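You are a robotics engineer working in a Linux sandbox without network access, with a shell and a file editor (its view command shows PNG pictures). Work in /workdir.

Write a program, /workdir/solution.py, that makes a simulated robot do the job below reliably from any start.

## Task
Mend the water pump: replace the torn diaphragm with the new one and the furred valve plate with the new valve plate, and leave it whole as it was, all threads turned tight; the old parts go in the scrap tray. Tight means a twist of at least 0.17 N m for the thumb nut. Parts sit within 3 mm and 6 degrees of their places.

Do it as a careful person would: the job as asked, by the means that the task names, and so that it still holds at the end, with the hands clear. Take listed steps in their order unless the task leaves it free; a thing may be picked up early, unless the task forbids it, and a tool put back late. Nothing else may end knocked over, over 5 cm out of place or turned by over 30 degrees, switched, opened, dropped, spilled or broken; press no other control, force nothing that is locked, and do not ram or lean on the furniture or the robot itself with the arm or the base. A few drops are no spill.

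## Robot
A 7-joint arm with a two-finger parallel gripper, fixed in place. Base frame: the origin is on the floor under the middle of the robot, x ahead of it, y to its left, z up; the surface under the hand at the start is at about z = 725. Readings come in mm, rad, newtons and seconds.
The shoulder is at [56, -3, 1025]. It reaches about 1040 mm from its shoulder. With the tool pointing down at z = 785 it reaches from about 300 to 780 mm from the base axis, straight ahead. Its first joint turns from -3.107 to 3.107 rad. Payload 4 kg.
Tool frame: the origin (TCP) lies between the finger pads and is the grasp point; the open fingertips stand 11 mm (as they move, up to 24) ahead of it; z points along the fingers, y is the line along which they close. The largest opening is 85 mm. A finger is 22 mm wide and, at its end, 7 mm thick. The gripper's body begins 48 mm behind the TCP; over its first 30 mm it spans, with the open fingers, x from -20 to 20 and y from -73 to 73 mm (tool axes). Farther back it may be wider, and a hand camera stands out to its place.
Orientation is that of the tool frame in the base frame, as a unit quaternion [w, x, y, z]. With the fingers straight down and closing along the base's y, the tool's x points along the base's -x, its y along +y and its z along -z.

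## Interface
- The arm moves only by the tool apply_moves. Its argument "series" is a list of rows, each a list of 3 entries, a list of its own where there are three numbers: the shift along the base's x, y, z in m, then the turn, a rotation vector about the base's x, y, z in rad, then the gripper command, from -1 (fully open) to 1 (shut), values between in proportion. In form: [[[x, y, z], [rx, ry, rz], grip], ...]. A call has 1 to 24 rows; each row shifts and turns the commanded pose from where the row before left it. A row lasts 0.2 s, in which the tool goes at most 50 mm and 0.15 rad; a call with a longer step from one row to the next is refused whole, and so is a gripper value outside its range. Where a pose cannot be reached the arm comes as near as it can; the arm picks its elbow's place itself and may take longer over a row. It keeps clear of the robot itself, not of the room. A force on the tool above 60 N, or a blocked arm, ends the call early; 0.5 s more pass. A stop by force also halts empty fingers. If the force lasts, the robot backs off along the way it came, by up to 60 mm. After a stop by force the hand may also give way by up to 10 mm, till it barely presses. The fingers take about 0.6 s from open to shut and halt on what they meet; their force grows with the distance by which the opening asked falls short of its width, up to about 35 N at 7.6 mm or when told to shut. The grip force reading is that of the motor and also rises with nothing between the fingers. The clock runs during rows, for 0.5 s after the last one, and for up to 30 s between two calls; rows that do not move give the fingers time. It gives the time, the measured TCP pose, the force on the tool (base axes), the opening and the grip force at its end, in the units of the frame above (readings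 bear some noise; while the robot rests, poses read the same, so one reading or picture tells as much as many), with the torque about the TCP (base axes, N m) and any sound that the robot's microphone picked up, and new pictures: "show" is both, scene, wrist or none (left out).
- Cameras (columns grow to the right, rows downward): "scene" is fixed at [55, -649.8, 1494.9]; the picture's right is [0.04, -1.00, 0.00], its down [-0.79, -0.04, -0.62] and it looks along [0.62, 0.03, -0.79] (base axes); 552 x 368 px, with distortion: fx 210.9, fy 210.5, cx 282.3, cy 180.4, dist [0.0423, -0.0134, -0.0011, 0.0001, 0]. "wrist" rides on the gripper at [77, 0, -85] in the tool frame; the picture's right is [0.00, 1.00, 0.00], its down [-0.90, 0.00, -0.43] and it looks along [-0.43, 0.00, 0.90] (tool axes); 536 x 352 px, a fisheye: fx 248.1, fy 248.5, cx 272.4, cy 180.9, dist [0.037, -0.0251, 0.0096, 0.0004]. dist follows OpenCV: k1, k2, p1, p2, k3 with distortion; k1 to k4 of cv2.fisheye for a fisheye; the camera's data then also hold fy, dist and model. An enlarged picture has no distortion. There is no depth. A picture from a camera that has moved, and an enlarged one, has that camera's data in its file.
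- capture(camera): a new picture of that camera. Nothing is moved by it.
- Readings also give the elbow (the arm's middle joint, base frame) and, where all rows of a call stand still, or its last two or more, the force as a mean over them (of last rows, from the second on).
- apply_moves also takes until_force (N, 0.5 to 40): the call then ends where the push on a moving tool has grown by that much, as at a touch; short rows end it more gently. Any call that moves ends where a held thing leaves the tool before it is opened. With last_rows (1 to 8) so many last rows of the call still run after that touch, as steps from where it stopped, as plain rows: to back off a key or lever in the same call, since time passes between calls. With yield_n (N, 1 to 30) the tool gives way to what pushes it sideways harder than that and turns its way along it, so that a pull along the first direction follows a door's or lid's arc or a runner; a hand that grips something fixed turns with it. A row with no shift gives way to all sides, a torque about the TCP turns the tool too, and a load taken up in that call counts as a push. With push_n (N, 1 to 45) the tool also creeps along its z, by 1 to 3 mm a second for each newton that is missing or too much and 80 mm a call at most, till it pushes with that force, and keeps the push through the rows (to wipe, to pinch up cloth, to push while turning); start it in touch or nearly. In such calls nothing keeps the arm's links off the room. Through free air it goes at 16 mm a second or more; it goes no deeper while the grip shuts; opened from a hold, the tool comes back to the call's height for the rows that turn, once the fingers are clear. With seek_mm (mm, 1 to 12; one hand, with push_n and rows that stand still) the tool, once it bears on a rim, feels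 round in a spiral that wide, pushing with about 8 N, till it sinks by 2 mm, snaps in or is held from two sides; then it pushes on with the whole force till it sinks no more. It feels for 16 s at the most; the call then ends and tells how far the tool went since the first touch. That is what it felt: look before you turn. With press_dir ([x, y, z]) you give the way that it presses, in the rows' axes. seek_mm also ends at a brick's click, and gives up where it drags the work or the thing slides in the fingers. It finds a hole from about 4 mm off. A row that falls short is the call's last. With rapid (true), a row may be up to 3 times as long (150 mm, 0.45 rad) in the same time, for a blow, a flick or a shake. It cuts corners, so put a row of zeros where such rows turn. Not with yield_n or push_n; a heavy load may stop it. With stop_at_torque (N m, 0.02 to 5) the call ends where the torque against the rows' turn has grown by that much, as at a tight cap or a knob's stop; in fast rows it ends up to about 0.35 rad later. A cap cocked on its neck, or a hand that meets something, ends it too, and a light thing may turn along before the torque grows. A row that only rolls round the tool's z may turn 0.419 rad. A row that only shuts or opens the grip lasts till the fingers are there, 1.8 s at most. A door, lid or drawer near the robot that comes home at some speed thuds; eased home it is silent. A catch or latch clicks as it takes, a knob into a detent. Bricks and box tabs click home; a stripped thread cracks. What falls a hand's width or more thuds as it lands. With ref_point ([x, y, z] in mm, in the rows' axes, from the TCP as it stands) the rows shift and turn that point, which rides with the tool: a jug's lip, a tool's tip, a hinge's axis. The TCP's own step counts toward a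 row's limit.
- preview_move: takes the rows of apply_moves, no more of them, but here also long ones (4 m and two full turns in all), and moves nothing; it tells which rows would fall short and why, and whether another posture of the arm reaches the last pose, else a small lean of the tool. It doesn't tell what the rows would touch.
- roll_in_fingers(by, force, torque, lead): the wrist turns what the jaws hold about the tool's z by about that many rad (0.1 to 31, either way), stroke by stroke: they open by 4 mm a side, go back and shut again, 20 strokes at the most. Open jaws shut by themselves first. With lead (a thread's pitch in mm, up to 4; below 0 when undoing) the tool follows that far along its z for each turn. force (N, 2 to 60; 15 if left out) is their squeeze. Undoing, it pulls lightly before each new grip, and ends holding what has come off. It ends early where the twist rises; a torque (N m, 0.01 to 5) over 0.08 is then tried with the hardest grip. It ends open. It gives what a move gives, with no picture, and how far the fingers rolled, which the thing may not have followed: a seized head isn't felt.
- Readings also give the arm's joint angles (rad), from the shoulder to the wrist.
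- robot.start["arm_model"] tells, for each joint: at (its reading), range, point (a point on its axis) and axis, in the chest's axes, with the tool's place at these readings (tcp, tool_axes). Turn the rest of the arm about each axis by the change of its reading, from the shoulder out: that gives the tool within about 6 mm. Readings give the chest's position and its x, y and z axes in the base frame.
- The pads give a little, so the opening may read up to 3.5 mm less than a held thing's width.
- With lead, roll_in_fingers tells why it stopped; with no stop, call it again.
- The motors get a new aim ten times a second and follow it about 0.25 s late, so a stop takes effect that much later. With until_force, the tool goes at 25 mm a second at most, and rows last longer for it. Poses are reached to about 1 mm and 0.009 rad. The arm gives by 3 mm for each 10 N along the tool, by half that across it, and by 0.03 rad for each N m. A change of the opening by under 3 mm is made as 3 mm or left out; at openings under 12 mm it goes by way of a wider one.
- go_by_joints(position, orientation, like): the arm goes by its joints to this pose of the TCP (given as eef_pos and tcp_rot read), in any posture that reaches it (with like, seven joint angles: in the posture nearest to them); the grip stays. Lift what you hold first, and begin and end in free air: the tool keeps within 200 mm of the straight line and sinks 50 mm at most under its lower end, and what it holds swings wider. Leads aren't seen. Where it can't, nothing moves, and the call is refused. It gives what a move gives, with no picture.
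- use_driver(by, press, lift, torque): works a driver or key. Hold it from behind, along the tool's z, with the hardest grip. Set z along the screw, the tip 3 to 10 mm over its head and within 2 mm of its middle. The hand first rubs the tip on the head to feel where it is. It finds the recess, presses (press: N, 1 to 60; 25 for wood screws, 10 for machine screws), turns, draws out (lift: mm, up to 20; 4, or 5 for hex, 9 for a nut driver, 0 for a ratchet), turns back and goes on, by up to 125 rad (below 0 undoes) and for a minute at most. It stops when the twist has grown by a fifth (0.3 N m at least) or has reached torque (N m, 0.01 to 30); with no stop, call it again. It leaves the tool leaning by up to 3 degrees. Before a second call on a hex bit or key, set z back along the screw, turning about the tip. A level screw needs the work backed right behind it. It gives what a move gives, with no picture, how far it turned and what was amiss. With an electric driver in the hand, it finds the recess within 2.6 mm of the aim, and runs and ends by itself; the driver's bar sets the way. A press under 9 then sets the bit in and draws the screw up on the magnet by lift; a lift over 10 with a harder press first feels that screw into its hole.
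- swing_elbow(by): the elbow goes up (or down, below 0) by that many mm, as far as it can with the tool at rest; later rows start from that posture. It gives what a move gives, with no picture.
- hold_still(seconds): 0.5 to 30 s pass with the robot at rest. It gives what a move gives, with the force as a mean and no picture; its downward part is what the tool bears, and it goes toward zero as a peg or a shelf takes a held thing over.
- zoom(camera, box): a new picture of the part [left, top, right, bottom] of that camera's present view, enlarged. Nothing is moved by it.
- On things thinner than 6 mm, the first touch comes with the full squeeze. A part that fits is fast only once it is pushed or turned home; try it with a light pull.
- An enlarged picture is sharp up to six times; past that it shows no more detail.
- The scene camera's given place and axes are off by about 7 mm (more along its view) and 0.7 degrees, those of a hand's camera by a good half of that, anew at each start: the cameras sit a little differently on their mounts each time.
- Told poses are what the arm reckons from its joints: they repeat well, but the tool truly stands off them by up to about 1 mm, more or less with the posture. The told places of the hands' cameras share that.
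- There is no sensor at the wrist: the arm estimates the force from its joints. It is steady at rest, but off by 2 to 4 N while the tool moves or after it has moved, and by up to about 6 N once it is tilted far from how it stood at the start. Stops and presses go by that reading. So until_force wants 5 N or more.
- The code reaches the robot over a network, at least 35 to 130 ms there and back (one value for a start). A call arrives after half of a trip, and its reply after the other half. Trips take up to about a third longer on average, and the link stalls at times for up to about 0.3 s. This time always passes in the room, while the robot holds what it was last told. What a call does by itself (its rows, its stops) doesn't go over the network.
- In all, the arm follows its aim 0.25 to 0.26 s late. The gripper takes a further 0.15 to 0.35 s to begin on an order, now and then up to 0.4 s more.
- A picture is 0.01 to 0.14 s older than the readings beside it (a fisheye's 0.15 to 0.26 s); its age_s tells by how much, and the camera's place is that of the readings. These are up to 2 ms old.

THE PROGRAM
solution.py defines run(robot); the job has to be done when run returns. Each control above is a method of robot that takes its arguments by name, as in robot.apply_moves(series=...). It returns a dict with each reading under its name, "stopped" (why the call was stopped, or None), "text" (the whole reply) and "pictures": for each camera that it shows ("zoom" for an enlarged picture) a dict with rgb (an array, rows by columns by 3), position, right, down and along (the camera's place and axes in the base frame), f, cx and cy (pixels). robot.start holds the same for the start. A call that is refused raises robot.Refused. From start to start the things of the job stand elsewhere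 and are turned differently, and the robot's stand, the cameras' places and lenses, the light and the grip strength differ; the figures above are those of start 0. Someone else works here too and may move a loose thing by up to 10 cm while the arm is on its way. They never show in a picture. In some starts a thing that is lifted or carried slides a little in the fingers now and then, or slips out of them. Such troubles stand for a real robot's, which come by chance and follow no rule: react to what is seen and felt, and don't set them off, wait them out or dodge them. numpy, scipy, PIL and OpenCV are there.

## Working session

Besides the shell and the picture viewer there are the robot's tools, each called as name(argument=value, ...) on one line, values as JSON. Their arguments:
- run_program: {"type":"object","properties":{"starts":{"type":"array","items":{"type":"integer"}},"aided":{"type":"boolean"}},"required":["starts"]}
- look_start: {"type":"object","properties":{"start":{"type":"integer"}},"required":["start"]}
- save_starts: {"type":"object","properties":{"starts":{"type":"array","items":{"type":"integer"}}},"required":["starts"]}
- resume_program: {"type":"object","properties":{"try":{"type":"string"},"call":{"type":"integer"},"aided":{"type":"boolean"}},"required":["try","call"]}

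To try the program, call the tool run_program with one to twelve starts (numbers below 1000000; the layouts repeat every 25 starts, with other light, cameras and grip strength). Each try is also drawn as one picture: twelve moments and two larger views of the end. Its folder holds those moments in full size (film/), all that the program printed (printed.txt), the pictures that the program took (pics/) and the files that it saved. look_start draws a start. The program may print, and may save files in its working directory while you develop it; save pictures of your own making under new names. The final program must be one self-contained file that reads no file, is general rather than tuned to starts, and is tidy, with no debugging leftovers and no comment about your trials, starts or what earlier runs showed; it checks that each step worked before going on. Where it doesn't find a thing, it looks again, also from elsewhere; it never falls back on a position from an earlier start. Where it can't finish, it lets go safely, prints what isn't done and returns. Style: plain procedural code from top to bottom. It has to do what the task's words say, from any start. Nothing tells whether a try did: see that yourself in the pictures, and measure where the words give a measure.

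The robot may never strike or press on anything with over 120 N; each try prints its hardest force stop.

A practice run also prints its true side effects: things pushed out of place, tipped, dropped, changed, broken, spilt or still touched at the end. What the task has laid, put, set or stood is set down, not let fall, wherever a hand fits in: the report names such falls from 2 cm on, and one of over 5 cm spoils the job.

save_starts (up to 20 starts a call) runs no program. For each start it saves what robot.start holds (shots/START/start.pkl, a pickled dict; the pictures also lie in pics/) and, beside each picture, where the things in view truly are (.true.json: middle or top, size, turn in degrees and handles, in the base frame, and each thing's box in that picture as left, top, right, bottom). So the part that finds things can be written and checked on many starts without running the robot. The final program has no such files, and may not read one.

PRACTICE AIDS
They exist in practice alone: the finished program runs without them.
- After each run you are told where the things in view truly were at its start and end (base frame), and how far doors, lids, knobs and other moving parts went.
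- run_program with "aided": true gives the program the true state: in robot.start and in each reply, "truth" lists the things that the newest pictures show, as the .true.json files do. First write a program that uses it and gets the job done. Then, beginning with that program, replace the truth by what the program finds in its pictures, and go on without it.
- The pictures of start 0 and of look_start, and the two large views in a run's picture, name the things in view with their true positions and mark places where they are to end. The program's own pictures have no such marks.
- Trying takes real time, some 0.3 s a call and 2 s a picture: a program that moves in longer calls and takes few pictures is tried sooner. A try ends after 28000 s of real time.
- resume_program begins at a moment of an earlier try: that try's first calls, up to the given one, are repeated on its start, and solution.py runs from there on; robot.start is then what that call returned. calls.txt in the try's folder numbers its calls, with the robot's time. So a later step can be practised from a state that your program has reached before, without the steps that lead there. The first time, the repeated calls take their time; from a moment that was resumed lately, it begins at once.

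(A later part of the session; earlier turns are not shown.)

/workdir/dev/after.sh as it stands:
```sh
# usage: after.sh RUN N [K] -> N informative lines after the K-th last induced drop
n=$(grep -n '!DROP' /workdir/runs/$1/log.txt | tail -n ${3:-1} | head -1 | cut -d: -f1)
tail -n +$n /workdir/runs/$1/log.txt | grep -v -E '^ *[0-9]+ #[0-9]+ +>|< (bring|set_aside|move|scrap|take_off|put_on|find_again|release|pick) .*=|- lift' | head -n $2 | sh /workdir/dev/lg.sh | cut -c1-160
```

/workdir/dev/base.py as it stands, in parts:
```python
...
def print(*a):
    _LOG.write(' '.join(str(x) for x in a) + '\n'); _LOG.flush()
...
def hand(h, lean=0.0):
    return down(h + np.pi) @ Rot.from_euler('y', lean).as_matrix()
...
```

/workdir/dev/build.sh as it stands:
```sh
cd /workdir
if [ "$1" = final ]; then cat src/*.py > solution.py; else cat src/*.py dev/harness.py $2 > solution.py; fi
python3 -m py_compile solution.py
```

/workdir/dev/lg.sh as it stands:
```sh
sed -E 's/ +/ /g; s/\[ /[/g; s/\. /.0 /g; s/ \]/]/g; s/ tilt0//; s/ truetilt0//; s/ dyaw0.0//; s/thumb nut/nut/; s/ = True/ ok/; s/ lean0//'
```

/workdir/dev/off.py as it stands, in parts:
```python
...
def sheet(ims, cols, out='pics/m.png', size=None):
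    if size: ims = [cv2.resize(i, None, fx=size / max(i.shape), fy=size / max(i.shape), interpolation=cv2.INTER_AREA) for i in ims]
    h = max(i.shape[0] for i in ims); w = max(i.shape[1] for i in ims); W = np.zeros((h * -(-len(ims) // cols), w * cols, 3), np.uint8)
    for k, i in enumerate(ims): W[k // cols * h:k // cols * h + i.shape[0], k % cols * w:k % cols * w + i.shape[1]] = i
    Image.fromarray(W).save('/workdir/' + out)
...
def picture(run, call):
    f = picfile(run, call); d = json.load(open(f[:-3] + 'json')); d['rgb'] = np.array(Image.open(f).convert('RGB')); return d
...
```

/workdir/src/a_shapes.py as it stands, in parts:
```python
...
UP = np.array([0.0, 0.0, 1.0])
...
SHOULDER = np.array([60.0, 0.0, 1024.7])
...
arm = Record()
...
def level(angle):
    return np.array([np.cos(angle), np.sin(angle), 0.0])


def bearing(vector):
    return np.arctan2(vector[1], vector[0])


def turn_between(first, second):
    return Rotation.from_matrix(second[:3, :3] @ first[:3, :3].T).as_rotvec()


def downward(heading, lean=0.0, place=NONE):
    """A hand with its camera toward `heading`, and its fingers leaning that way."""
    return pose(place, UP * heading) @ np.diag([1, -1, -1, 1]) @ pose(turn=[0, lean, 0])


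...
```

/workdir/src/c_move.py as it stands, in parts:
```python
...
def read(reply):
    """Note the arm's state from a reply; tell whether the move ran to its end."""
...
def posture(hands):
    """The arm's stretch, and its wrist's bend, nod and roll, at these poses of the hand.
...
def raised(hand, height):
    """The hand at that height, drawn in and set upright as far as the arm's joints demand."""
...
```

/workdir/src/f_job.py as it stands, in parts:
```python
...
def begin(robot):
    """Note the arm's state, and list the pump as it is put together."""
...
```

run_program(starts=[151,152,154,155,158,161,175,178,181,182], aided=true)

```text
start 151: the program ran to its end; ended at 1785 s after 738 calls; force stops 0; side effects: wp head was dropped, not set down; wp nut1 was dropped, not set down; wp nut0 was dropped, not set down; picture: runs/022_start151/film.png
truly, at the start (base frame, mm): new diaphragm middle [252.0, -616.0, 730.0], turned -115.0 degrees; new valve plate middle [193.0, -519.0, 731.0], turned -74.0 degrees; pump head middle [364.0, -534.0, 832.0], turned -135.0 degrees; thumb nut middle [364.0, -491.0, 852.0], turned -135.0 degrees; thumb nut middle [407.0, -534.0, 852.0], turned -135.0 degrees; thumb nut middle [322.0, -534.0, 852.0], turned -135.0 degrees; thumb nut middle [364.0, -576.0, 852.0], turned -135.0 degrees; scrap top [152.0, -746.0, 729.0], turned -135.0 degrees; pump motor middle [364.0, -534.0, 788.0], turned -135.0 degrees
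truly, at the end (base frame, mm): pump head middle [365.0, -532.0, 832.0], turned -136.0 degrees; thumb nut middle [365.0, -490.0, 852.0], turned -68.0 degrees; thumb nut middle [407.0, -533.0, 852.0], turned -55.0 degrees; thumb nut middle [322.0, -531.0, 852.0], turned -51.0 degrees; thumb nut middle [364.0, -575.0, 852.0], turned -38.0 degrees; torn diaphragm middle [164.0, -759.0, 734.0], turned -165.0 degrees; furred valve plate middle [119.0, -712.0, 735.0], turned -90.0 degrees; scrap top [152.0, -746.0, 729.0], turned -135.0 degrees; scrap tray middle [152.0, -746.0, 739.0], turned -135.0 degrees; pump motor middle [365.0, -532.0, 788.0], turned -136.0 degrees; leaflet middle [512.0, -759.0, 858.0], turned -124.0 degrees
The pump is mended.

start 152: the program ran to its end; ended at 811 s after 363 calls; force stops 0; side effects: wp nut3 was dropped, not set down; wp nut2 was dropped, not set down; wp nut1 was dropped, not set down; wp head was dropped, not set down; picture: runs/022_start152/film.png
truly, at the start (base frame, mm): new diaphragm middle [216.0, -585.0, 730.0], turned 72.0 degrees; new valve plate middle [177.0, -472.0, 731.0], turned -108.0 degrees; pump head middle [329.0, -499.0, 832.0], turned -135.0 degrees; thumb nut middle [329.0, -456.0, 852.0], turned -135.0 degrees; thumb nut middle [371.0, -499.0, 852.0], turned -135.0 degrees; thumb nut middle [286.0, -499.0, 852.0], turned -135.0 degrees; thumb nut middle [329.0, -541.0, 852.0], turned -135.0 degrees; scrap top [117.0, -711.0, 729.0], turned -135.0 degrees; pump motor middle [329.0, -499.0, 788.0], turned -135.0 degrees; scrap tray middle [117.0, -711.0, 739.0], turned -135.0 degrees
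truly, at the end (base frame, mm): new diaphragm middle [216.0, -585.0, 730.0], turned 72.0 degrees; new valve plate middle [177.0, -472.0, 731.0], turned -108.0 degrees; pump head middle [509.0, -394.0, 753.0], turned 90.0 degrees; thumb nut middle [466.0, -383.0, 737.0], turned 128.0 degrees; thumb nut middle [489.0, -500.0, 736.0], turned -166.0 degrees; thumb nut middle [549.0, -374.0, 737.0], turned -64.0 degrees; thumb nut middle [412.0, -324.0, 737.0], turned -72.0 degrees; torn diaphragm middle [329.0, -498.0, 812.0], turned -135.0 degrees; furred valve plate middle [329.0, -498.0, 823.0], turned -135.0 degrees; scrap top [117.0, -711.0, 729.0], turned -135.0 degrees; pump motor middle [329.0, -498.0, 788.0], turned -135.0 degrees; red pipe middle [639.0, -112.0, 763.0], turned -135.0 degrees; red pipe middle [677.0, -151.0, 763.0], turned -135.0 degrees
Stopped: the pump head is nowhere to be seen. Not done: take off the thumb nuts and the pump head; lay the old valve plate and diaphragm in the scrap tray; fit the new diaphragm and valve plate; put the pump head back; put the thumb nuts back and turn them tight; see that the old parts still lie in the scrap tray.

start 154: the program ran to its end; ended at 1698 s after 720 calls; force stops 0; side effects: wp nut3 was dropped, not set down; wp head was dropped, not set down; wp nut2 was dropped, not set down; picture: runs/022_start154/film.png
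truly, at the start (base frame, mm): new diaphragm middle [158.0, -595.0, 730.0], turned -156.0 degrees; new valve plate middle [249.0, -692.0, 731.0], turned 113.0 degrees; pump head middle [258.0, -499.0, 832.0], turned -135.0 degrees; thumb nut middle [258.0, -456.0, 852.0], turned -135.0 degrees; thumb nut middle [301.0, -499.0, 852.0], turned -135.0 degrees; thumb nut middle [216.0, -499.0, 852.0], turned -135.0 degrees; thumb nut middle [258.0, -541.0, 852.0], turned -135.0 degrees; scrap top [46.0, -711.0, 729.0], turned -135.0 degrees; pump motor middle [258.0, -499.0, 788.0], turned -135.0 degrees
truly, at the end (base frame, mm): pump head middle [257.0, -498.0, 832.0], turned -136.0 degrees; thumb nut middle [258.0, -455.0, 852.0], turned -5.0 degrees; thumb nut middle [299.0, -498.0, 852.0], turned 32.0 degrees; thumb nut middle [215.0, -497.0, 852.0], turned 17.0 degrees; thumb nut middle [256.0, -540.0, 852.0], turned 72.0 degrees; torn diaphragm middle [81.0, -746.0, 734.0], turned -135.0 degrees; furred valve plate middle [33.0, -699.0, 735.0], turned -165.0 degrees; scrap top [46.0, -711.0, 729.0], turned -135.0 degrees; scrap tray middle [46.0, -711.0, 739.0], turned -135.0 degrees; pump motor middle [257.0, -498.0, 788.0], turned -136.0 degrees; leaflet middle [409.0, -814.0, 858.0], turned -132.0 degrees
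The pump is mended.

start 155: the program ran to its end; ended at 1562 s after 919 calls; force stops 0; side effects: none; picture: runs/022_start155/film.png
truly, at the start (base frame, mm): new diaphragm middle [274.0, -629.0, 730.0], turned 30.0 degrees; new valve plate middle [429.0, -728.0, 731.0], turned -124.0 degrees; pump head middle [400.0, -569.0, 832.0], turned -135.0 degrees; thumb nut middle [400.0, -527.0, 852.0], turned -135.0 degrees; thumb nut middle [442.0, -569.0, 852.0], turned -135.0 degrees; thumb nut middle [357.0, -569.0, 852.0], turned -135.0 degrees; thumb nut middle [400.0, -612.0, 852.0], turned -135.0 degrees; scrap top [187.0, -781.0, 729.0], turned -135.0 degrees; pump motor middle [400.0, -569.0, 788.0], turned -135.0 degrees
truly, at the end (base frame, mm): pump head middle [400.0, -569.0, 832.0], turned -135.0 degrees; thumb nut middle [399.0, -526.0, 852.0], turned -34.0 degrees; thumb nut middle [484.0, -389.0, 737.0], turned 28.0 degrees; thumb nut middle [230.0, -521.0, 737.0], turned -23.0 degrees; thumb nut middle [537.0, -455.0, 737.0], turned 70.0 degrees; torn diaphragm middle [201.0, -793.0, 734.0], turned -150.0 degrees; furred valve plate middle [153.0, -747.0, 735.0], turned -165.0 degrees; scrap top [191.0, -784.0, 729.0], turned -135.0 degrees; pump motor middle [399.0, -569.0, 788.0], turned -135.0 degrees; red pipe middle [747.0, -221.0, 763.0], turned -135.0 degrees; red pipe middle [709.0, -183.0, 763.0], turned -135.0 degrees; pressure gauge middle [791.0, -265.0, 753.0], turned -135.0 degrees
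Stopped: the thumb nut could not be brought to its place. Not done: put the thumb nuts back and turn them tight; see that the old parts still lie in the scrap tray.

start 158: the program ran to its end; ended at 1813 s after 677 calls; force stops 0; side effects: none; picture: runs/022_start158/film.png
truly, at the start (base frame, mm): new diaphragm middle [349.0, -243.0, 730.0], turned 56.0 degrees; new valve plate middle [197.0, -677.0, 731.0], turned 168.0 degrees; pump head middle [329.0, -428.0, 832.0], turned -135.0 degrees; thumb nut middle [329.0, -385.0, 852.0], turned -135.0 degrees; thumb nut middle [371.0, -428.0, 852.0], turned -135.0 degrees; thumb nut middle [286.0, -428.0, 852.0], turned -135.0 degrees; thumb nut middle [329.0, -470.0, 852.0], turned -135.0 degrees; scrap top [110.0, -509.0, 729.0], turned 48.0 degrees; red pipe middle [639.0, -42.0, 763.0], turned -135.0 degrees; red pipe middle [677.0, -80.0, 763.0], turned -135.0 degrees; pressure gauge middle [721.0, -124.0, 753.0], turned -135.0 degrees; blue pipe middle [685.0, 5.0, 763.0], turned -135.0 degrees; blue pipe middle [723.0, -33.0, 763.0], turned -135.0 degrees; parts board middle [700.0, -57.0, 735.0], turned -135.0 degrees; brass inlet cap middle [615.0, 57.0, 732.0], turned -135.0 degrees; end stop middle [763.0, -73.0, 750.0], turned -135.0 degrees
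truly, at the end (base frame, mm): pump head middle [329.0, -425.0, 832.0], turned -139.0 degrees; thumb nut middle [332.0, -383.0, 852.0], turned -78.0 degrees; thumb nut middle [371.0, -428.0, 852.0], turned 4.0 degrees; thumb nut middle [286.0, -423.0, 852.0], turned -59.0 degrees; thumb nut middle [326.0, -468.0, 852.0], turned 12.0 degrees; torn diaphragm middle [148.0, -543.0, 734.0], turned -147.0 degrees; furred valve plate middle [98.0, -499.0, 735.0], turned -177.0 degrees; scrap top [110.0, -509.0, 729.0], turned 48.0 degrees; scrap tray middle [110.0, -509.0, 739.0], turned 48.0 degrees; pump motor middle [329.0, -426.0, 788.0], turned -139.0 degrees
The pump is mended.

start 161: the program ran to its end; ended at 1663 s after 714 calls; force stops 0; side effects: wp old valves was dropped, not set down; picture: runs/022_start161/film.png
truly, at the start (base frame, mm): new diaphragm middle [155.0, -452.0, 730.0], turned -78.0 degrees; new valve plate middle [334.0, -686.0, 731.0], turned 81.0 degrees; pump head middle [329.0, -499.0, 832.0], turned -135.0 degrees; thumb nut middle [329.0, -456.0, 852.0], turned -135.0 degrees; thumb nut middle [371.0, -499.0, 852.0], turned -135.0 degrees; thumb nut middle [286.0, -499.0, 852.0], turned -135.0 degrees; thumb nut middle [329.0, -541.0, 852.0], turned -135.0 degrees; scrap top [117.0, -711.0, 729.0], turned -135.0 degrees; pump motor middle [329.0, -499.0, 788.0], turned -135.0 degrees
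truly, at the end (base frame, mm): pump head middle [332.0, -498.0, 832.0], turned -137.0 degrees; thumb nut middle [333.0, -455.0, 852.0], turned -92.0 degrees; thumb nut middle [374.0, -499.0, 852.0], turned -43.0 degrees; thumb nut middle [289.0, -496.0, 852.0], turned -4.0 degrees; thumb nut middle [330.0, -540.0, 852.0], turned 122.0 degrees; torn diaphragm middle [128.0, -725.0, 734.0], turned -180.0 degrees; furred valve plate middle [81.0, -677.0, 735.0], turned -135.0 degrees; scrap top [116.0, -711.0, 729.0], turned -135.0 degrees; scrap tray middle [116.0, -711.0, 739.0], turned -135.0 degrees; pump motor middle [331.0, -497.0, 788.0], turned -137.0 degrees; leaflet middle [415.0, -848.0, 858.0], turned -136.0 degrees
The pump is mended.

start 175: the program ran to its end; ended at 1216 s after 414 calls; force stops 0; side effects: wp old diaphragm was dropped, not set down; picture: runs/022_start175/film.png
truly, at the start (base frame, mm): new diaphragm middle [389.0, -599.0, 730.0], turned -156.0 degrees; new valve plate middle [450.0, -671.0, 731.0], turned -175.0 degrees; pump head middle [470.0, -499.0, 832.0], turned -135.0 degrees; thumb nut middle [470.0, -456.0, 852.0], turned -135.0 degrees; thumb nut middle [513.0, -499.0, 852.0], turned -135.0 degrees; thumb nut middle [428.0, -499.0, 852.0], turned -135.0 degrees; thumb nut middle [470.0, -541.0, 852.0], turned -135.0 degrees; scrap top [258.0, -711.0, 729.0], turned -135.0 degrees; pump motor middle [470.0, -499.0, 788.0], turned -135.0 degrees
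truly, at the end (base frame, mm): new diaphragm middle [470.0, -498.0, 812.0], turned -135.0 degrees; new valve plate middle [445.0, -505.0, 842.0], turned -133.0 degrees; pump head middle [633.0, -253.0, 750.0], turned -120.0 degrees; thumb nut middle [597.0, -371.0, 737.0], turned -4.0 degrees; thumb nut middle [439.0, -323.0, 737.0], turned 156.0 degrees; thumb nut middle [520.0, -303.0, 737.0], turned -24.0 degrees; thumb nut middle [295.0, -468.0, 737.0], turned 5.0 degrees; torn diaphragm middle [270.0, -721.0, 734.0], turned -150.0 degrees; furred valve plate middle [225.0, -679.0, 735.0], turned -135.0 degrees; scrap top [259.0, -715.0, 729.0], turned -135.0 degrees; pump motor middle [470.0, -498.0, 788.0], turned -135.0 degrees; scrap tray middle [259.0, -715.0, 739.0], turned -135.0 degrees
Stopped: the new valve plate is nowhere to be seen. Not done: fit the new diaphragm and valve plate; put the pump head back; put the thumb nuts back and turn them tight; see that the old parts still lie in the scrap tray.

start 178: the program ran to its end; ended at 1670 s after 697 calls; force stops 0; side effects: wp old diaphragm was dropped, not set down; wp head was dropped, not set down; wp nut3 was dropped, not set down; wp nut0 was dropped, not set down; picture: runs/022_start178/film.png
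truly, at the start (base frame, mm): new diaphragm middle [188.0, -549.0, 730.0], turned 49.0 degrees; new valve plate middle [560.0, -361.0, 731.0], turned 155.0 degrees; pump head middle [435.0, -463.0, 832.0], turned -135.0 degrees; thumb nut middle [435.0, -421.0, 852.0], turned -135.0 degrees; thumb nut middle [477.0, -463.0, 852.0], turned -135.0 degrees; thumb nut middle [392.0, -463.0, 852.0], turned -135.0 degrees; thumb nut middle [435.0, -506.0, 852.0], turned -135.0 degrees; scrap top [330.0, -673.0, 729.0], turned 97.0 degrees
truly, at the end (base frame, mm): pump head middle [436.0, -464.0, 832.0], turned -136.0 degrees; thumb nut middle [436.0, -421.0, 852.0], turned -84.0 degrees; thumb nut middle [478.0, -464.0, 852.0], turned -49.0 degrees; thumb nut middle [393.0, -463.0, 852.0], turned -58.0 degrees; thumb nut middle [435.0, -506.0, 852.0], turned 135.0 degrees; torn diaphragm middle [379.0, -667.0, 734.0], turned -113.0 degrees; furred valve plate middle [314.0, -676.0, 735.0], turned -142.0 degrees; scrap top [330.0, -673.0, 729.0], turned 97.0 degrees; pump motor middle [436.0, -464.0, 788.0], turned -135.0 degrees; scrap tray middle [330.0, -673.0, 739.0], turned 97.0 degrees; leaflet middle [564.0, -756.0, 858.0], turned -135.0 degrees
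The pump is mended.

start 181: the program ran to its end; ended at 1787 s after 768 calls; force stops 0; side effects: none; picture: runs/022_start181/film.png
truly, at the start (base frame, mm): new diaphragm middle [154.0, -634.0, 730.0], turned 168.0 degrees; new valve plate middle [183.0, -477.0, 731.0], turned 86.0 degrees; pump head middle [293.0, -534.0, 832.0], turned -135.0 degrees; thumb nut middle [293.0, -491.0, 852.0], turned -135.0 degrees; thumb nut middle [336.0, -534.0, 852.0], turned -135.0 degrees; thumb nut middle [251.0, -534.0, 852.0], turned -135.0 degrees; thumb nut middle [293.0, -576.0, 852.0], turned -135.0 degrees; scrap top [81.0, -746.0, 729.0], turned -135.0 degrees; pump motor middle [293.0, -534.0, 788.0], turned -135.0 degrees; scrap tray middle [81.0, -746.0, 739.0], turned -135.0 degrees
truly, at the end (base frame, mm): pump head middle [295.0, -534.0, 832.0], turned -136.0 degrees; thumb nut middle [296.0, -492.0, 852.0], turned 90.0 degrees; thumb nut middle [337.0, -535.0, 852.0], turned -152.0 degrees; thumb nut middle [252.0, -533.0, 852.0], turned -41.0 degrees; thumb nut middle [293.0, -576.0, 852.0], turned -29.0 degrees; torn diaphragm middle [95.0, -759.0, 734.0], turned -180.0 degrees; furred valve plate middle [47.0, -711.0, 735.0], turned -165.0 degrees; scrap top [81.0, -746.0, 729.0], turned -135.0 degrees; scrap tray middle [81.0, -746.0, 739.0], turned -135.0 degrees; pump motor middle [295.0, -534.0, 788.0], turned -136.0 degrees; leaflet middle [456.0, -764.0, 858.0], turned -123.0 degrees
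The pump is mended.

start 182: the program ran to its end; ended at 1801 s after 772 calls; force stops 0; side effects: none; picture: runs/022_start182/film.png
truly, at the start (base frame, mm): new diaphragm middle [286.0, -329.0, 730.0], turned 104.0 degrees; new valve plate middle [249.0, -522.0, 731.0], turned -60.0 degrees; pump head middle [400.0, -428.0, 832.0], turned -135.0 degrees; thumb nut middle [400.0, -385.0, 852.0], turned -135.0 degrees; thumb nut middle [442.0, -428.0, 852.0], turned -135.0 degrees; thumb nut middle [357.0, -428.0, 852.0], turned -135.0 degrees; thumb nut middle [400.0, -470.0, 852.0], turned -135.0 degrees; scrap top [187.0, -640.0, 729.0], turned -135.0 degrees; red pipe middle [709.0, -42.0, 763.0], turned -135.0 degrees; red pipe middle [747.0, -80.0, 763.0], turned -135.0 degrees; blue pipe middle [756.0, 5.0, 763.0], turned -135.0 degrees; pressure gauge middle [791.0, -124.0, 753.0], turned -135.0 degrees; brass inlet cap middle [686.0, 57.0, 732.0], turned -135.0 degrees; parts board middle [771.0, -57.0, 735.0], turned -135.0 degrees; blue pipe middle [794.0, -33.0, 763.0], turned -135.0 degrees; pump motor middle [400.0, -428.0, 788.0], turned -135.0 degrees
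truly, at the end (base frame, mm): pump head middle [399.0, -425.0, 832.0], turned -136.0 degrees; thumb nut middle [400.0, -384.0, 852.0], turned 61.0 degrees; thumb nut middle [442.0, -427.0, 852.0], turned -46.0 degrees; thumb nut middle [357.0, -425.0, 852.0], turned 130.0 degrees; thumb nut middle [399.0, -469.0, 852.0], turned -36.0 degrees; torn diaphragm middle [151.0, -605.0, 734.0], turned -135.0 degrees; furred valve plate middle [200.0, -652.0, 735.0], turned 16.0 degrees; scrap top [187.0, -640.0, 729.0], turned -135.0 degrees; scrap tray middle [187.0, -640.0, 739.0], turned -135.0 degrees; pump motor middle [399.0, -426.0, 788.0], turned -136.0 degrees
The pump is mended.
```

```bash
cd /workdir
grep -c '!DROP' runs/022_*/log.txt | sed 's/runs.022_start//; s/.log.txt//' | tr '\n' ' '; echo; python3 dev/t19.py 022 | tail -1; echo == 152; sh dev/after.sh 022_start152 8 | cut -c1-140; echo == 155; sh dev/after.sh 022_start155 20 | cut -c1-150; echo == 175; sh dev/after.sh 022_start175 7 | cut -c1-140
```

```text
151:6 152:5 154:7 155:2 158:3 161:7 175:3 178:7 181:6 182:7 
by start {151: 'x....', 154: '....', 155: '.', 158: '....', 161: '....', 178: '....', 181: '....', 182: '....'}
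== 152
 778 #346 !DROP pump head row 11/17 at[514.2 -256.0 891.6] err[5.2 138.0 138.6] dyaw-29.8 truetilt169 pump [328.7 -499.1 788.3]
 798 #358 !UNWIND hand[264.8 -142.7 972.0] lean17 j7=-0.26/1.08 w=84.7
 809 #362 < find RAISED Stuck('the pump head is nowhere to be seen') hand[370.2 -278.2 963.9] lean28 j7=1.30/1.28 w=84.7
 811 #363 < withdraw = 
 811 #363 END 1122s real
== 155
 734 #268 !DROP torn diaphragm row 13/16 at[198.2 -793.9 805.5] err[-0.8 -0.9 71.5] dyaw-0.2 pump [398.5 -570.6 789.3]
 738 #272 - fits_at torn diaphragm [198.8 -795.3 731.1] True = [fit0.87 fit0.84 fit0.87 fit0.78] q0.87@272 .84 .71 .87 .78 26s
 749 #274 - refresh torn diaphragm ok at[197.2 -793.9 735.3] err[-1.8 -0.9 1.3] dyaw-0.1 q0.85@274 
 749 #274 - shows_from_nearer torn diaphragm ok at[197.2 -793.9 735.3] err[-1.8 -0.9 1.3] dyaw-0.1 q0.85@274 7s
 749 #274 < find torn diaphragm [198.2 -793.9 805.5] True = at[197.2 -793.9 735.3] err[-1.8 -0.9 1.3] dyaw-0.1 36s
 753 #276 - refresh torn diaphragm ok at[197.6 -793.5 734.9] err[-1.4 -0.5 0.9] dyaw-0.1 q0.87@276 
 761 #284 - take_hold torn diaphragm ok at[197.6 -793.5 734.9] err[-0.4 0.5 0.9] dyaw-0.1 hand[196.9 -792.6 753.0] lean20 j7=-0.41/-0.25 w=54.0 q0.68@
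 765 #288 - refresh scrap tray ok at[187.4 -781.4 740.4] err[-2.6 1.6 11.4] dyaw0.2 truetiltNone q0.58@288 
 765 #289 - check_hold torn diaphragm ok at[198.0 -794.4 775.0] tilt1 err[-1.0 -0.4 2.0] dyaw-0.4 q0.73@289 
 765 #289 - plan torn diaphragm slope0 lean 20>19 roll 0.1>0.1 goal[199.5 -793.3 730.4] 0s
 776 #296 - lower torn diaphragm ok at[199.8 -793.6 735.8] err[-1.2 -0.6 1.8] dyaw-0.5 hand[199.3 -792.3 753.2] lean20 j7=-0.07/0.13 w=53.5 F[0.4,0.5,
 779 #299 - refresh torn diaphragm ok at[199.4 -793.3 734.7] err[-1.6 -0.3 0.7] dyaw-0.0 q0.86@299 
 779 #299 - sits torn diaphragm ok at[199.4 -793.3 734.7] err[-1.6 -0.3 0.7] dyaw-0.0 
 779 #299 - plan new diaphragm slope0 lean 0>0 roll -0.8>0.2 goal[398.5 -570.5 808.3] 0s
 783 #302 - refresh new diaphragm ok at[272.9 -629.8 731.0] err[-1.1 -0.8 1.0] dyaw0.2 q0.91@302 q0.91@302 q0.85@302 
 792 #311 - take_hold new diaphragm ok at[272.9 -629.8 731.0] err[-1.1 -0.8 1.0] dyaw0.2 truetilt1 hand[273.3 -630.2 747.6] j7=-1.01/-0.86 w=55.6 q0.8
 794 #312 - plan new diaphragm slope0 lean 0>1 roll -0.9>0.2 goal[398.5 -570.5 808.3] 0s
 800 #315 - refresh pump ok at[398.7 -570.3 789.6] err[-0.3 -1.3 1.6] dyaw0.1 q0.67@315 
 800 #316 - check_hold new diaphragm ok at[398.5 -570.3 845.5] err[-1.5 -0.3 0.5] dyaw-0.3 truetilt1 q0.87@316 
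 800 #316 - plan new diaphragm slope0 lean 0>0 roll 0.2>0.2 goal[398.8 -570.3 808.6] 0s
== 175
 857 #364 !DROP new valve plate row 9/15 at[466.4 -530.8 881.5] tilt1 err[21.4 -25.8 39.5] dyaw-9.6 truetilt133 pump [470.1 -497.7 787.5]
 860 #368 - fits_at new valve plate [647.8 -228.1 730.4] True = [] q0.00@368 .24 .27 .00 .28 .35 .40 .31 .54 .25 .30 .37 .34 .48 .42 29s
 860 #369 - fits_at new valve plate [210.3 -693.1 730.4] True = [] q0.72@369 .74 .28 .32 .25 21s
 860 #370 - fits_at new valve plate [377.8 -700.6 730.4] True = [] q0.06@370 .07 .19 .56 .33 15s
 860 #371 - fits_at new valve plate [482.8 -190.6 730.4] True = [] q0.00@371 .00 .00 .00 .00 8s
 899 #374 - fits_at new valve plate [450.3 -520.6 730.4] True = [] q0.19@374 .31 .30 .44 .45 8s
 899 #375 - fits_at new valve plate [605.3 -270.6 730.4] True = [] q0.29@375 .37 .57 .47 .30 14s
```

```bash
cd /workdir && grep -E "feel_h|calibrate" runs/022_start155/log.txt | sh dev/lg.sh | cut -c1-170; n=$(grep -n "> put_on" runs/022_start155/log.txt | tail -1 | cut -d: -f1); tail -n +$n runs/022_start155/log.txt | grep -v -E '^ *[0-9]+ #[0-9]+ +>' | head -14 | sh dev/lg.sh | cut -c1-170; grep -h feel_h runs/02[012]_*/log.txt | sed -E 's/.*table ([0-9.]+).*/\1/' | sort | tr '\n' ' '; python3 - <<'EOF'
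exec(open('dev/off.py').read())
cs = [int(l.split()[0]) for l in open('runs/022_start152/calls.txt') if l.split()[-1] in ('zoom', 'capture') and int(l.split()[0]) > 346]
c2 = [int(l.split()[0]) for l in open('runs/022_start175/calls.txt') if l.split()[-1] in ('capture',) and int(l.split()[0]) > 364]
print(cs, c2)
sheet([picture('runs/022_start152', cs[0])['rgb'], picture('runs/022_start152', cs[1])['rgb'], picture('runs/022_start175', c2[0])['rgb'], picture('runs/022_start175', c2[1])['rgb']], 2)
EOF
```

```text
 22 #10 - feel_height ok table 726.1 F[-0.6,0.4,1.5]z881.9 F[-1.1,-0.2,1.1]z881.9 41s
 48 #28 - calibrate ok at[398.8 -570.3 789.1] err[-1.2 -1.3 1.1] dyaw-0.0 mount [1.4 -2.6 2.6] [-2.6 5.3 -3.0] q0.75@14 q0.79@18 q0.78@21 q0.73@25 q0.75@28 21s
 1042 #431 - plan nut slope0 NONE 0s
 1042 #431 - plan nut slope0 lean 0>0 roll -0.1>-0.0 goal[536.3 -455.3 726.1] 0s
 1049 #434 - refresh nut ok at[368.2 -394.4 738.5] err[0.2 -0.4 1.5] q0.68@434 
 1055 #440 - take_hold nut ok at[368.2 -394.4 738.5] err[0.2 -0.4 0.5] hand[368.1 -394.1 762.6] j7=0.32/-0.17 w=24.8 q0.73@440 q0.74@440 
 1056 #441 - lift nut ok at[368.5 -393.5 746.5] err[-0.5 -0.5 1.5] hand[368.4 -393.4 770.4] j7=0.31/-0.18 w=24.8 
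 1056 #441 < pick nut ok at[368.5 -393.5 746.5] err[-0.5 -0.5 1.5] 13s
 1060 #444 - check_hold nut ok at[536.3 -454.0 756.3] tilt1 err[-0.7 0.0 1.3] q0.78@444 
 1068 #451 - lower nut ok at[536.1 -454.9 738.7] err[0.1 -0.9 0.7] hand[536.3 -455.1 762.7] j7=0.23/-0.02 w=24.8 F[-0.7,0.8,1.5]z762.7 9s
 1068 #451 < bring nut ok at[536.1 -454.9 738.7] err[0.1 -0.9 0.7] 14s
 1070 #454 - refresh nut ok at[536.0 -455.2 738.7] err[-0.0 -1.2 1.7] q0.70@454 
 1070 #454 < release nut = at[536.0 -455.2 738.7] err[-0.0 -1.2 1.7] 
 1070 #454 < set_aside nut = at[536.0 -455.2 738.7] err[-0.0 -1.2 1.7] 17s
 1070 #454 - plan nut slope0 NONE 0s
 1070 #454 - plan nut slope0 lean 0>0 roll -0.0>-0.0 goal[536.3 -455.3 726.1] 0s
724.3 724.4 724.6 724.7 724.8 724.8 724.8 724.9 724.9 725.0 725.0 725.0 725.0 725.0 725.1 725.1 725.1 725.1 725.1 725.3 725.3 725.3 725.3 725.4 725.4 725.4 725.5 725.6 725.8 726.1 726.2 726.3 [349, 352, 354, 356, 358, 362] [367, 373, 381, 390, 397, 407]
```

View /workdir/pics/m.png

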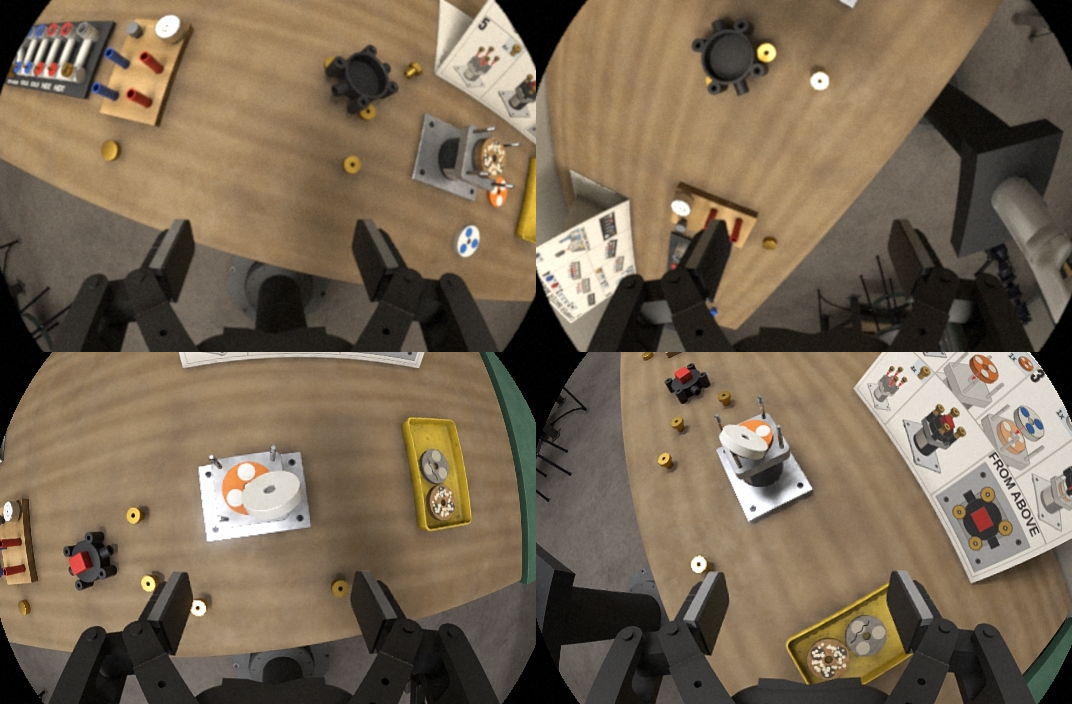

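```bash
cd /workdir; cat > dev/x_reach.py <<'EOF'
def run(robot):
    begin(robot)
    out = bearing(arm.hand[:3, 3] - SHOULDER)
    for r in (690, 700, 705, 710, 715, 720):
        t = downward(out, 0, SHOULDER * (1, 1, 0) + r * level(out) + UP * 883)
        rows = [[((t - arm.hand)[:3, 3] / 1000).tolist(), turn_between(arm.hand, t).tolist(), -1]]
        print(r, round(float(posture(t).stretch), 1), robot.preview_move(series=rows)['text'][:260].replace('\n', ' '))
EOF
sh dev/build.sh dev dev/x_reach.py
```

```text
(no output)
```

run_program(starts=[5], aided=true)

```text
start 5: the program ran to its end; ended at 0 s after 6 calls; force stops 0; side effects: none; picture: runs/023_start5/film.png
truly, at the start (base frame, mm): new diaphragm middle [274.0, -629.0, 730.0], turned 30.0 degrees; new valve plate middle [429.0, -728.0, 731.0], turned -124.0 degrees; pump head middle [400.0, -569.0, 832.0], turned -135.0 degrees; thumb nut middle [400.0, -527.0, 852.0], turned -135.0 degrees; thumb nut middle [442.0, -569.0, 852.0], turned -135.0 degrees; thumb nut middle [357.0, -569.0, 852.0], turned -135.0 degrees; thumb nut middle [400.0, -612.0, 852.0], turned -135.0 degrees; scrap top [187.0, -781.0, 729.0], turned -135.0 degrees
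truly, at the end (base frame, mm): new diaphragm middle [274.0, -629.0, 730.0], turned 30.0 degrees; new valve plate middle [429.0, -728.0, 731.0], turned -124.0 degrees; pump head middle [400.0, -569.0, 832.0], turned -135.0 degrees; thumb nut middle [400.0, -527.0, 852.0], turned -135.0 degrees; thumb nut middle [442.0, -569.0, 852.0], turned -135.0 degrees; thumb nut middle [357.0, -569.0, 852.0], turned -135.0 degrees; thumb nut middle [400.0, -612.0, 852.0], turned -135.0 degrees; scrap top [187.0, -781.0, 729.0], turned -135.0 degrees
690 710.1 every row is in reach
700 719.8 every row is in reach
705 724.7 every row is in reach
710 729.6 every row is in reach
715 734.4 every row is in reach
720 739.3 every row is in reach
```

```bash
cd /workdir && wc -l src/*.py && cat src/c_move.py
```

```text
  321 src/a_shapes.py
  179 src/b_fit.py
  176 src/c_move.py
  453 src/d_see.py
  454 src/e_handle.py
  269 src/f_job.py
 1852 total
# ------------------------------------------------------------------ moving

def read(reply):
    """Note the arm's state from a reply; tell whether the move ran to its end."""
    w, x, y, z = reply["tcp_rot"]
    arm.hand = pose(reply["eef_pos"], Rotation.from_quat([x, y, z, w]).as_rotvec())
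    arm.aim = arm.hand
    arm.opening = reply["grip_width"]
    arm.roll = reply["joint angles"][6]
    if arm.held:
        arm.held.pose = arm.hand @ arm.in_hand
        if "left the tool" in str(reply["stopped"]) or arm.opening < arm.held.width / 2:
            arm.held = None
            raise Slipped("a part slipped out of the fingers")
    return not reply["stopped"] and "out of reach" not in reply["text"]


def follow(path, **stops):
    """Send the hand through the poses, a row for each; tell whether it wasn't stopped."""
    for first in range(0, len(path), 24):
        poses = [arm.aim, *path[first:first + 24]]
        rows = [[np.round((after - before)[:3, 3] / 1000, 8).tolist(),
                 np.round(turn_between(before, after), 8).tolist(),
                 float(1 - 2 * arm.asked / WIDEST)] for before, after in zip(poses, poses[1:])]
        if not read(arm.robot.apply_moves(series=rows, **stops)):
            return False
        arm.aim = poses[-1]
    return True


def posture(hands):
    """The arm's stretch, and its wrist's bend, nod and roll, at these poses of the hand.

    The nod is the part of the bend that goes downward from the forearm.
    """
    x, y, z, place = (hands[..., :3, k] for k in range(4))
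    wrist = place - WRIST_TO_TCP * z - SHOULDER
    stretch, outward = length(wrist), unit(wrist * (1, 1, 0))
    cosine = (FOREARM ** 2 + stretch ** 2 - UPPER_ARM ** 2) / (2 * FOREARM * stretch)
    slope = (np.arcsin(wrist[..., 2] / stretch) - np.arccos(np.clip(cosine, -1, 1)))[..., None]
    forearm = outward * np.cos(slope) + UP * np.sin(slope)
    below = outward * np.sin(slope) - UP * np.cos(slope)
    along_x, along_y, along_z = (np.sum(forearm * axis, -1) for axis in (x, y, z))
    return Record(stretch=stretch, bend=np.arccos(np.clip(along_z, -1, 1)),
                  nod=np.arctan2(np.sum(below * z, -1), along_z), roll=np.arctan2(along_y, along_x))


def strain(hands):
    """How awkward these poses are for the arm; infinite where it can't take them."""
    joints = posture(hands)
    possible = ((joints.stretch < LONGEST_STRETCH - 3) & (joints.stretch > 290)
                & (joints.bend < MOST_BEND) & (joints.nod > 0.12) & (np.abs(joints.roll) < 2.6))
    cost = 0.06 * joints.roll ** 2 + 0.004 * np.maximum(joints.stretch - 700, 0)
    return np.where(possible, cost + np.maximum(0.35 - joints.nod, 0), np.inf)


def way(start, end, step=35.0):
    """Poses along the straight line, rolling the way round that the wrist allows."""
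    axis = np.cross(start[:3, 2], end[:3, 2])
    swing = unit(axis) * np.arctan2(length(axis), start[:3, 2] @ end[:3, 2])
    twist = turn_between(shifted(start, NONE, swing), end) @ end[:3, 2]
    shift = (end - start)[:3, 3]

    def poses(angle):
        count = int(max(length(shift) / step, np.hypot(angle, length(swing)) / 0.14)) + 1
        return [shifted(start @ pose(turn=UP * angle * part), shift * part, swing * part)
                for part in np.linspace(0, 1, count + 1)]

    last_roll = np.unwrap([arm.roll, *posture(np.array(poses(twist))).roll])[-1]
    return poses(twist + last_roll - wrapped(last_roll))[1:]


def glide(target, step=35.0, **stops):
    return follow(way(arm.aim, target, step), **stops)


def rise(by, step=35.0, **stops):
    return glide(shifted(arm.aim, UP * by), step, **stops)


def set_jaws(opening):
    arm.asked = opening
    follow([arm.aim])


def is_at(target, margin):
    return (length((target - arm.hand)[:3, 3]) < margin
            and length(turn_between(arm.hand, target)) < 0.03 * margin)


def settle(target):
    """Go to a pose close by, and nudge the hand till its fingertips truly are there."""
    glide(target, 12)
    for _ in range(5):
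        off = apply(target, UP * 25) - apply(arm.hand, UP * 25)
        turn = turn_between(arm.hand, target)
        if length(off * (1, 1, 0.5)) < 0.45 and length(turn) < 0.012:
            break
        glide(shifted(arm.aim, 0.7 * off, 0.5 * turn))
    if not is_at(target, 4):
        raise Blocked("the arm does not get to where it should")
    arm.aim = target


def gaps(hands, moving, fixed):
    """How near the body `moving`, riding on each of the hands, comes to the body `fixed`."""
    hands = np.array(hands)
    turns, places = hands[:, :3, :3], hands[:, None, :3, 3]
    riding = moving.skin @ np.swapaxes(turns, 1, 2) + places
    low, high = riding.min((0, 1)) - 20, riding.max((0, 1)) + 20
    close = np.all((fixed.skin > low) & (fixed.skin < high), 1)
    return np.hstack([distance(fixed.shape, riding, 20),
                      distance(moving.shape, (fixed.skin[close] - places) @ turns, 20)]).min(1)


def raised(hand, height):
    """The hand at that height, drawn in and set upright as far as the arm's joints demand."""
    hand = shifted(hand, UP * max(0, height - hand[2, 3]))
    for _ in range(20):
        wrist = apply(hand, -UP * WRIST_TO_TCP) - SHOULDER
        excess = length(wrist[:2]) - np.sqrt(LONGEST_STRETCH ** 2 - wrist[2] ** 2)
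        drawn_in = shifted(hand, -max(0, excess) * unit(wrist * (1, 1, 0)))
        if posture(drawn_in).bend < MOST_BEND - 0.1:
            break
        hand = shifted(hand, NONE, 0.1 * np.cross(UP, hand[:3, 2]))
    return drawn_in


def route(target, moving, least):
    """The legs up, across and down to the target, as low as is well clear of all."""
    fixed = body(obstacles())
    lowest = max(arm.aim[2, 3], target[2, 3], least)
    for height in np.arange(lowest, max(lowest + 1, room.table + 340), 12):
        ups = [way(arm.aim, start, 10) + way(start, raised(start, height), 10)
               for start in (arm.aim, arm.aim @ pose(-UP * 45))]
        straight, backward = (gaps(up, moving, fixed).min() for up in ups)
        start = arm.aim @ pose(-UP * 45) if straight < min(3, backward - 1) else arm.aim
        stops = [arm.aim, start, raised(start, height), raised(target, height), target]
        if gaps([stops[2], *way(stops[2], stops[3], 10)], moving, fixed).min() > 12:
            break
    legs = [way(a, b) + [b] if np.abs(a - b).max() > 1e-6 else []
            for a, b in zip(stops, stops[1:])]
    return legs[0] + legs[1], legs[2] + legs[3]


def unwind():
    """Rise into free air, and there bring the arm back to its plain posture."""
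    glide(raised(arm.aim, room.table + 320))
    if arm.hand[2, 3] < room.table + 230:
        return
    outward = bearing(arm.hand[:3, 3] - SHOULDER)
    place = SHOULDER * (1, 1, 0) + 450 * level(outward) + UP * (room.table + 340)
    x, y, z, w = Rotation.from_matrix(downward(outward)[:3, :3]).as_quat().tolist()
    try:
        read(arm.robot.go_by_joints(position=place.tolist(), orientation=[w, x, y, z],
                                    like=[float(outward), 0.3, 0, 1.45, 0, 1.4, 0]))
    except arm.robot.Refused:
        glide(downward(outward, 0, place))


def travel(target, opening=None):
    """Go to a pose anywhere; the jaws take up the opening on the way."""
    opening = arm.asked if opening is None else opening
    moving = body(hand_shape(arm.opening)
                  + (placed(arm.held.shape, arm.in_hand) if arm.held else hand_shape(opening)))
    for attempt in range(4):
        if attempt > 1 or abs(arm.roll - posture(arm.hand).roll) > (1.6 if arm.held else 1.1):
            unwind()
        up, onward = route(target, moving, room.table + 250 if attempt else 0)
        if follow(up):
            arm.asked = opening
            if follow(onward + [target]) and is_at(target, 7):
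                return
    raise Blocked("the arm's way is blocked")
```

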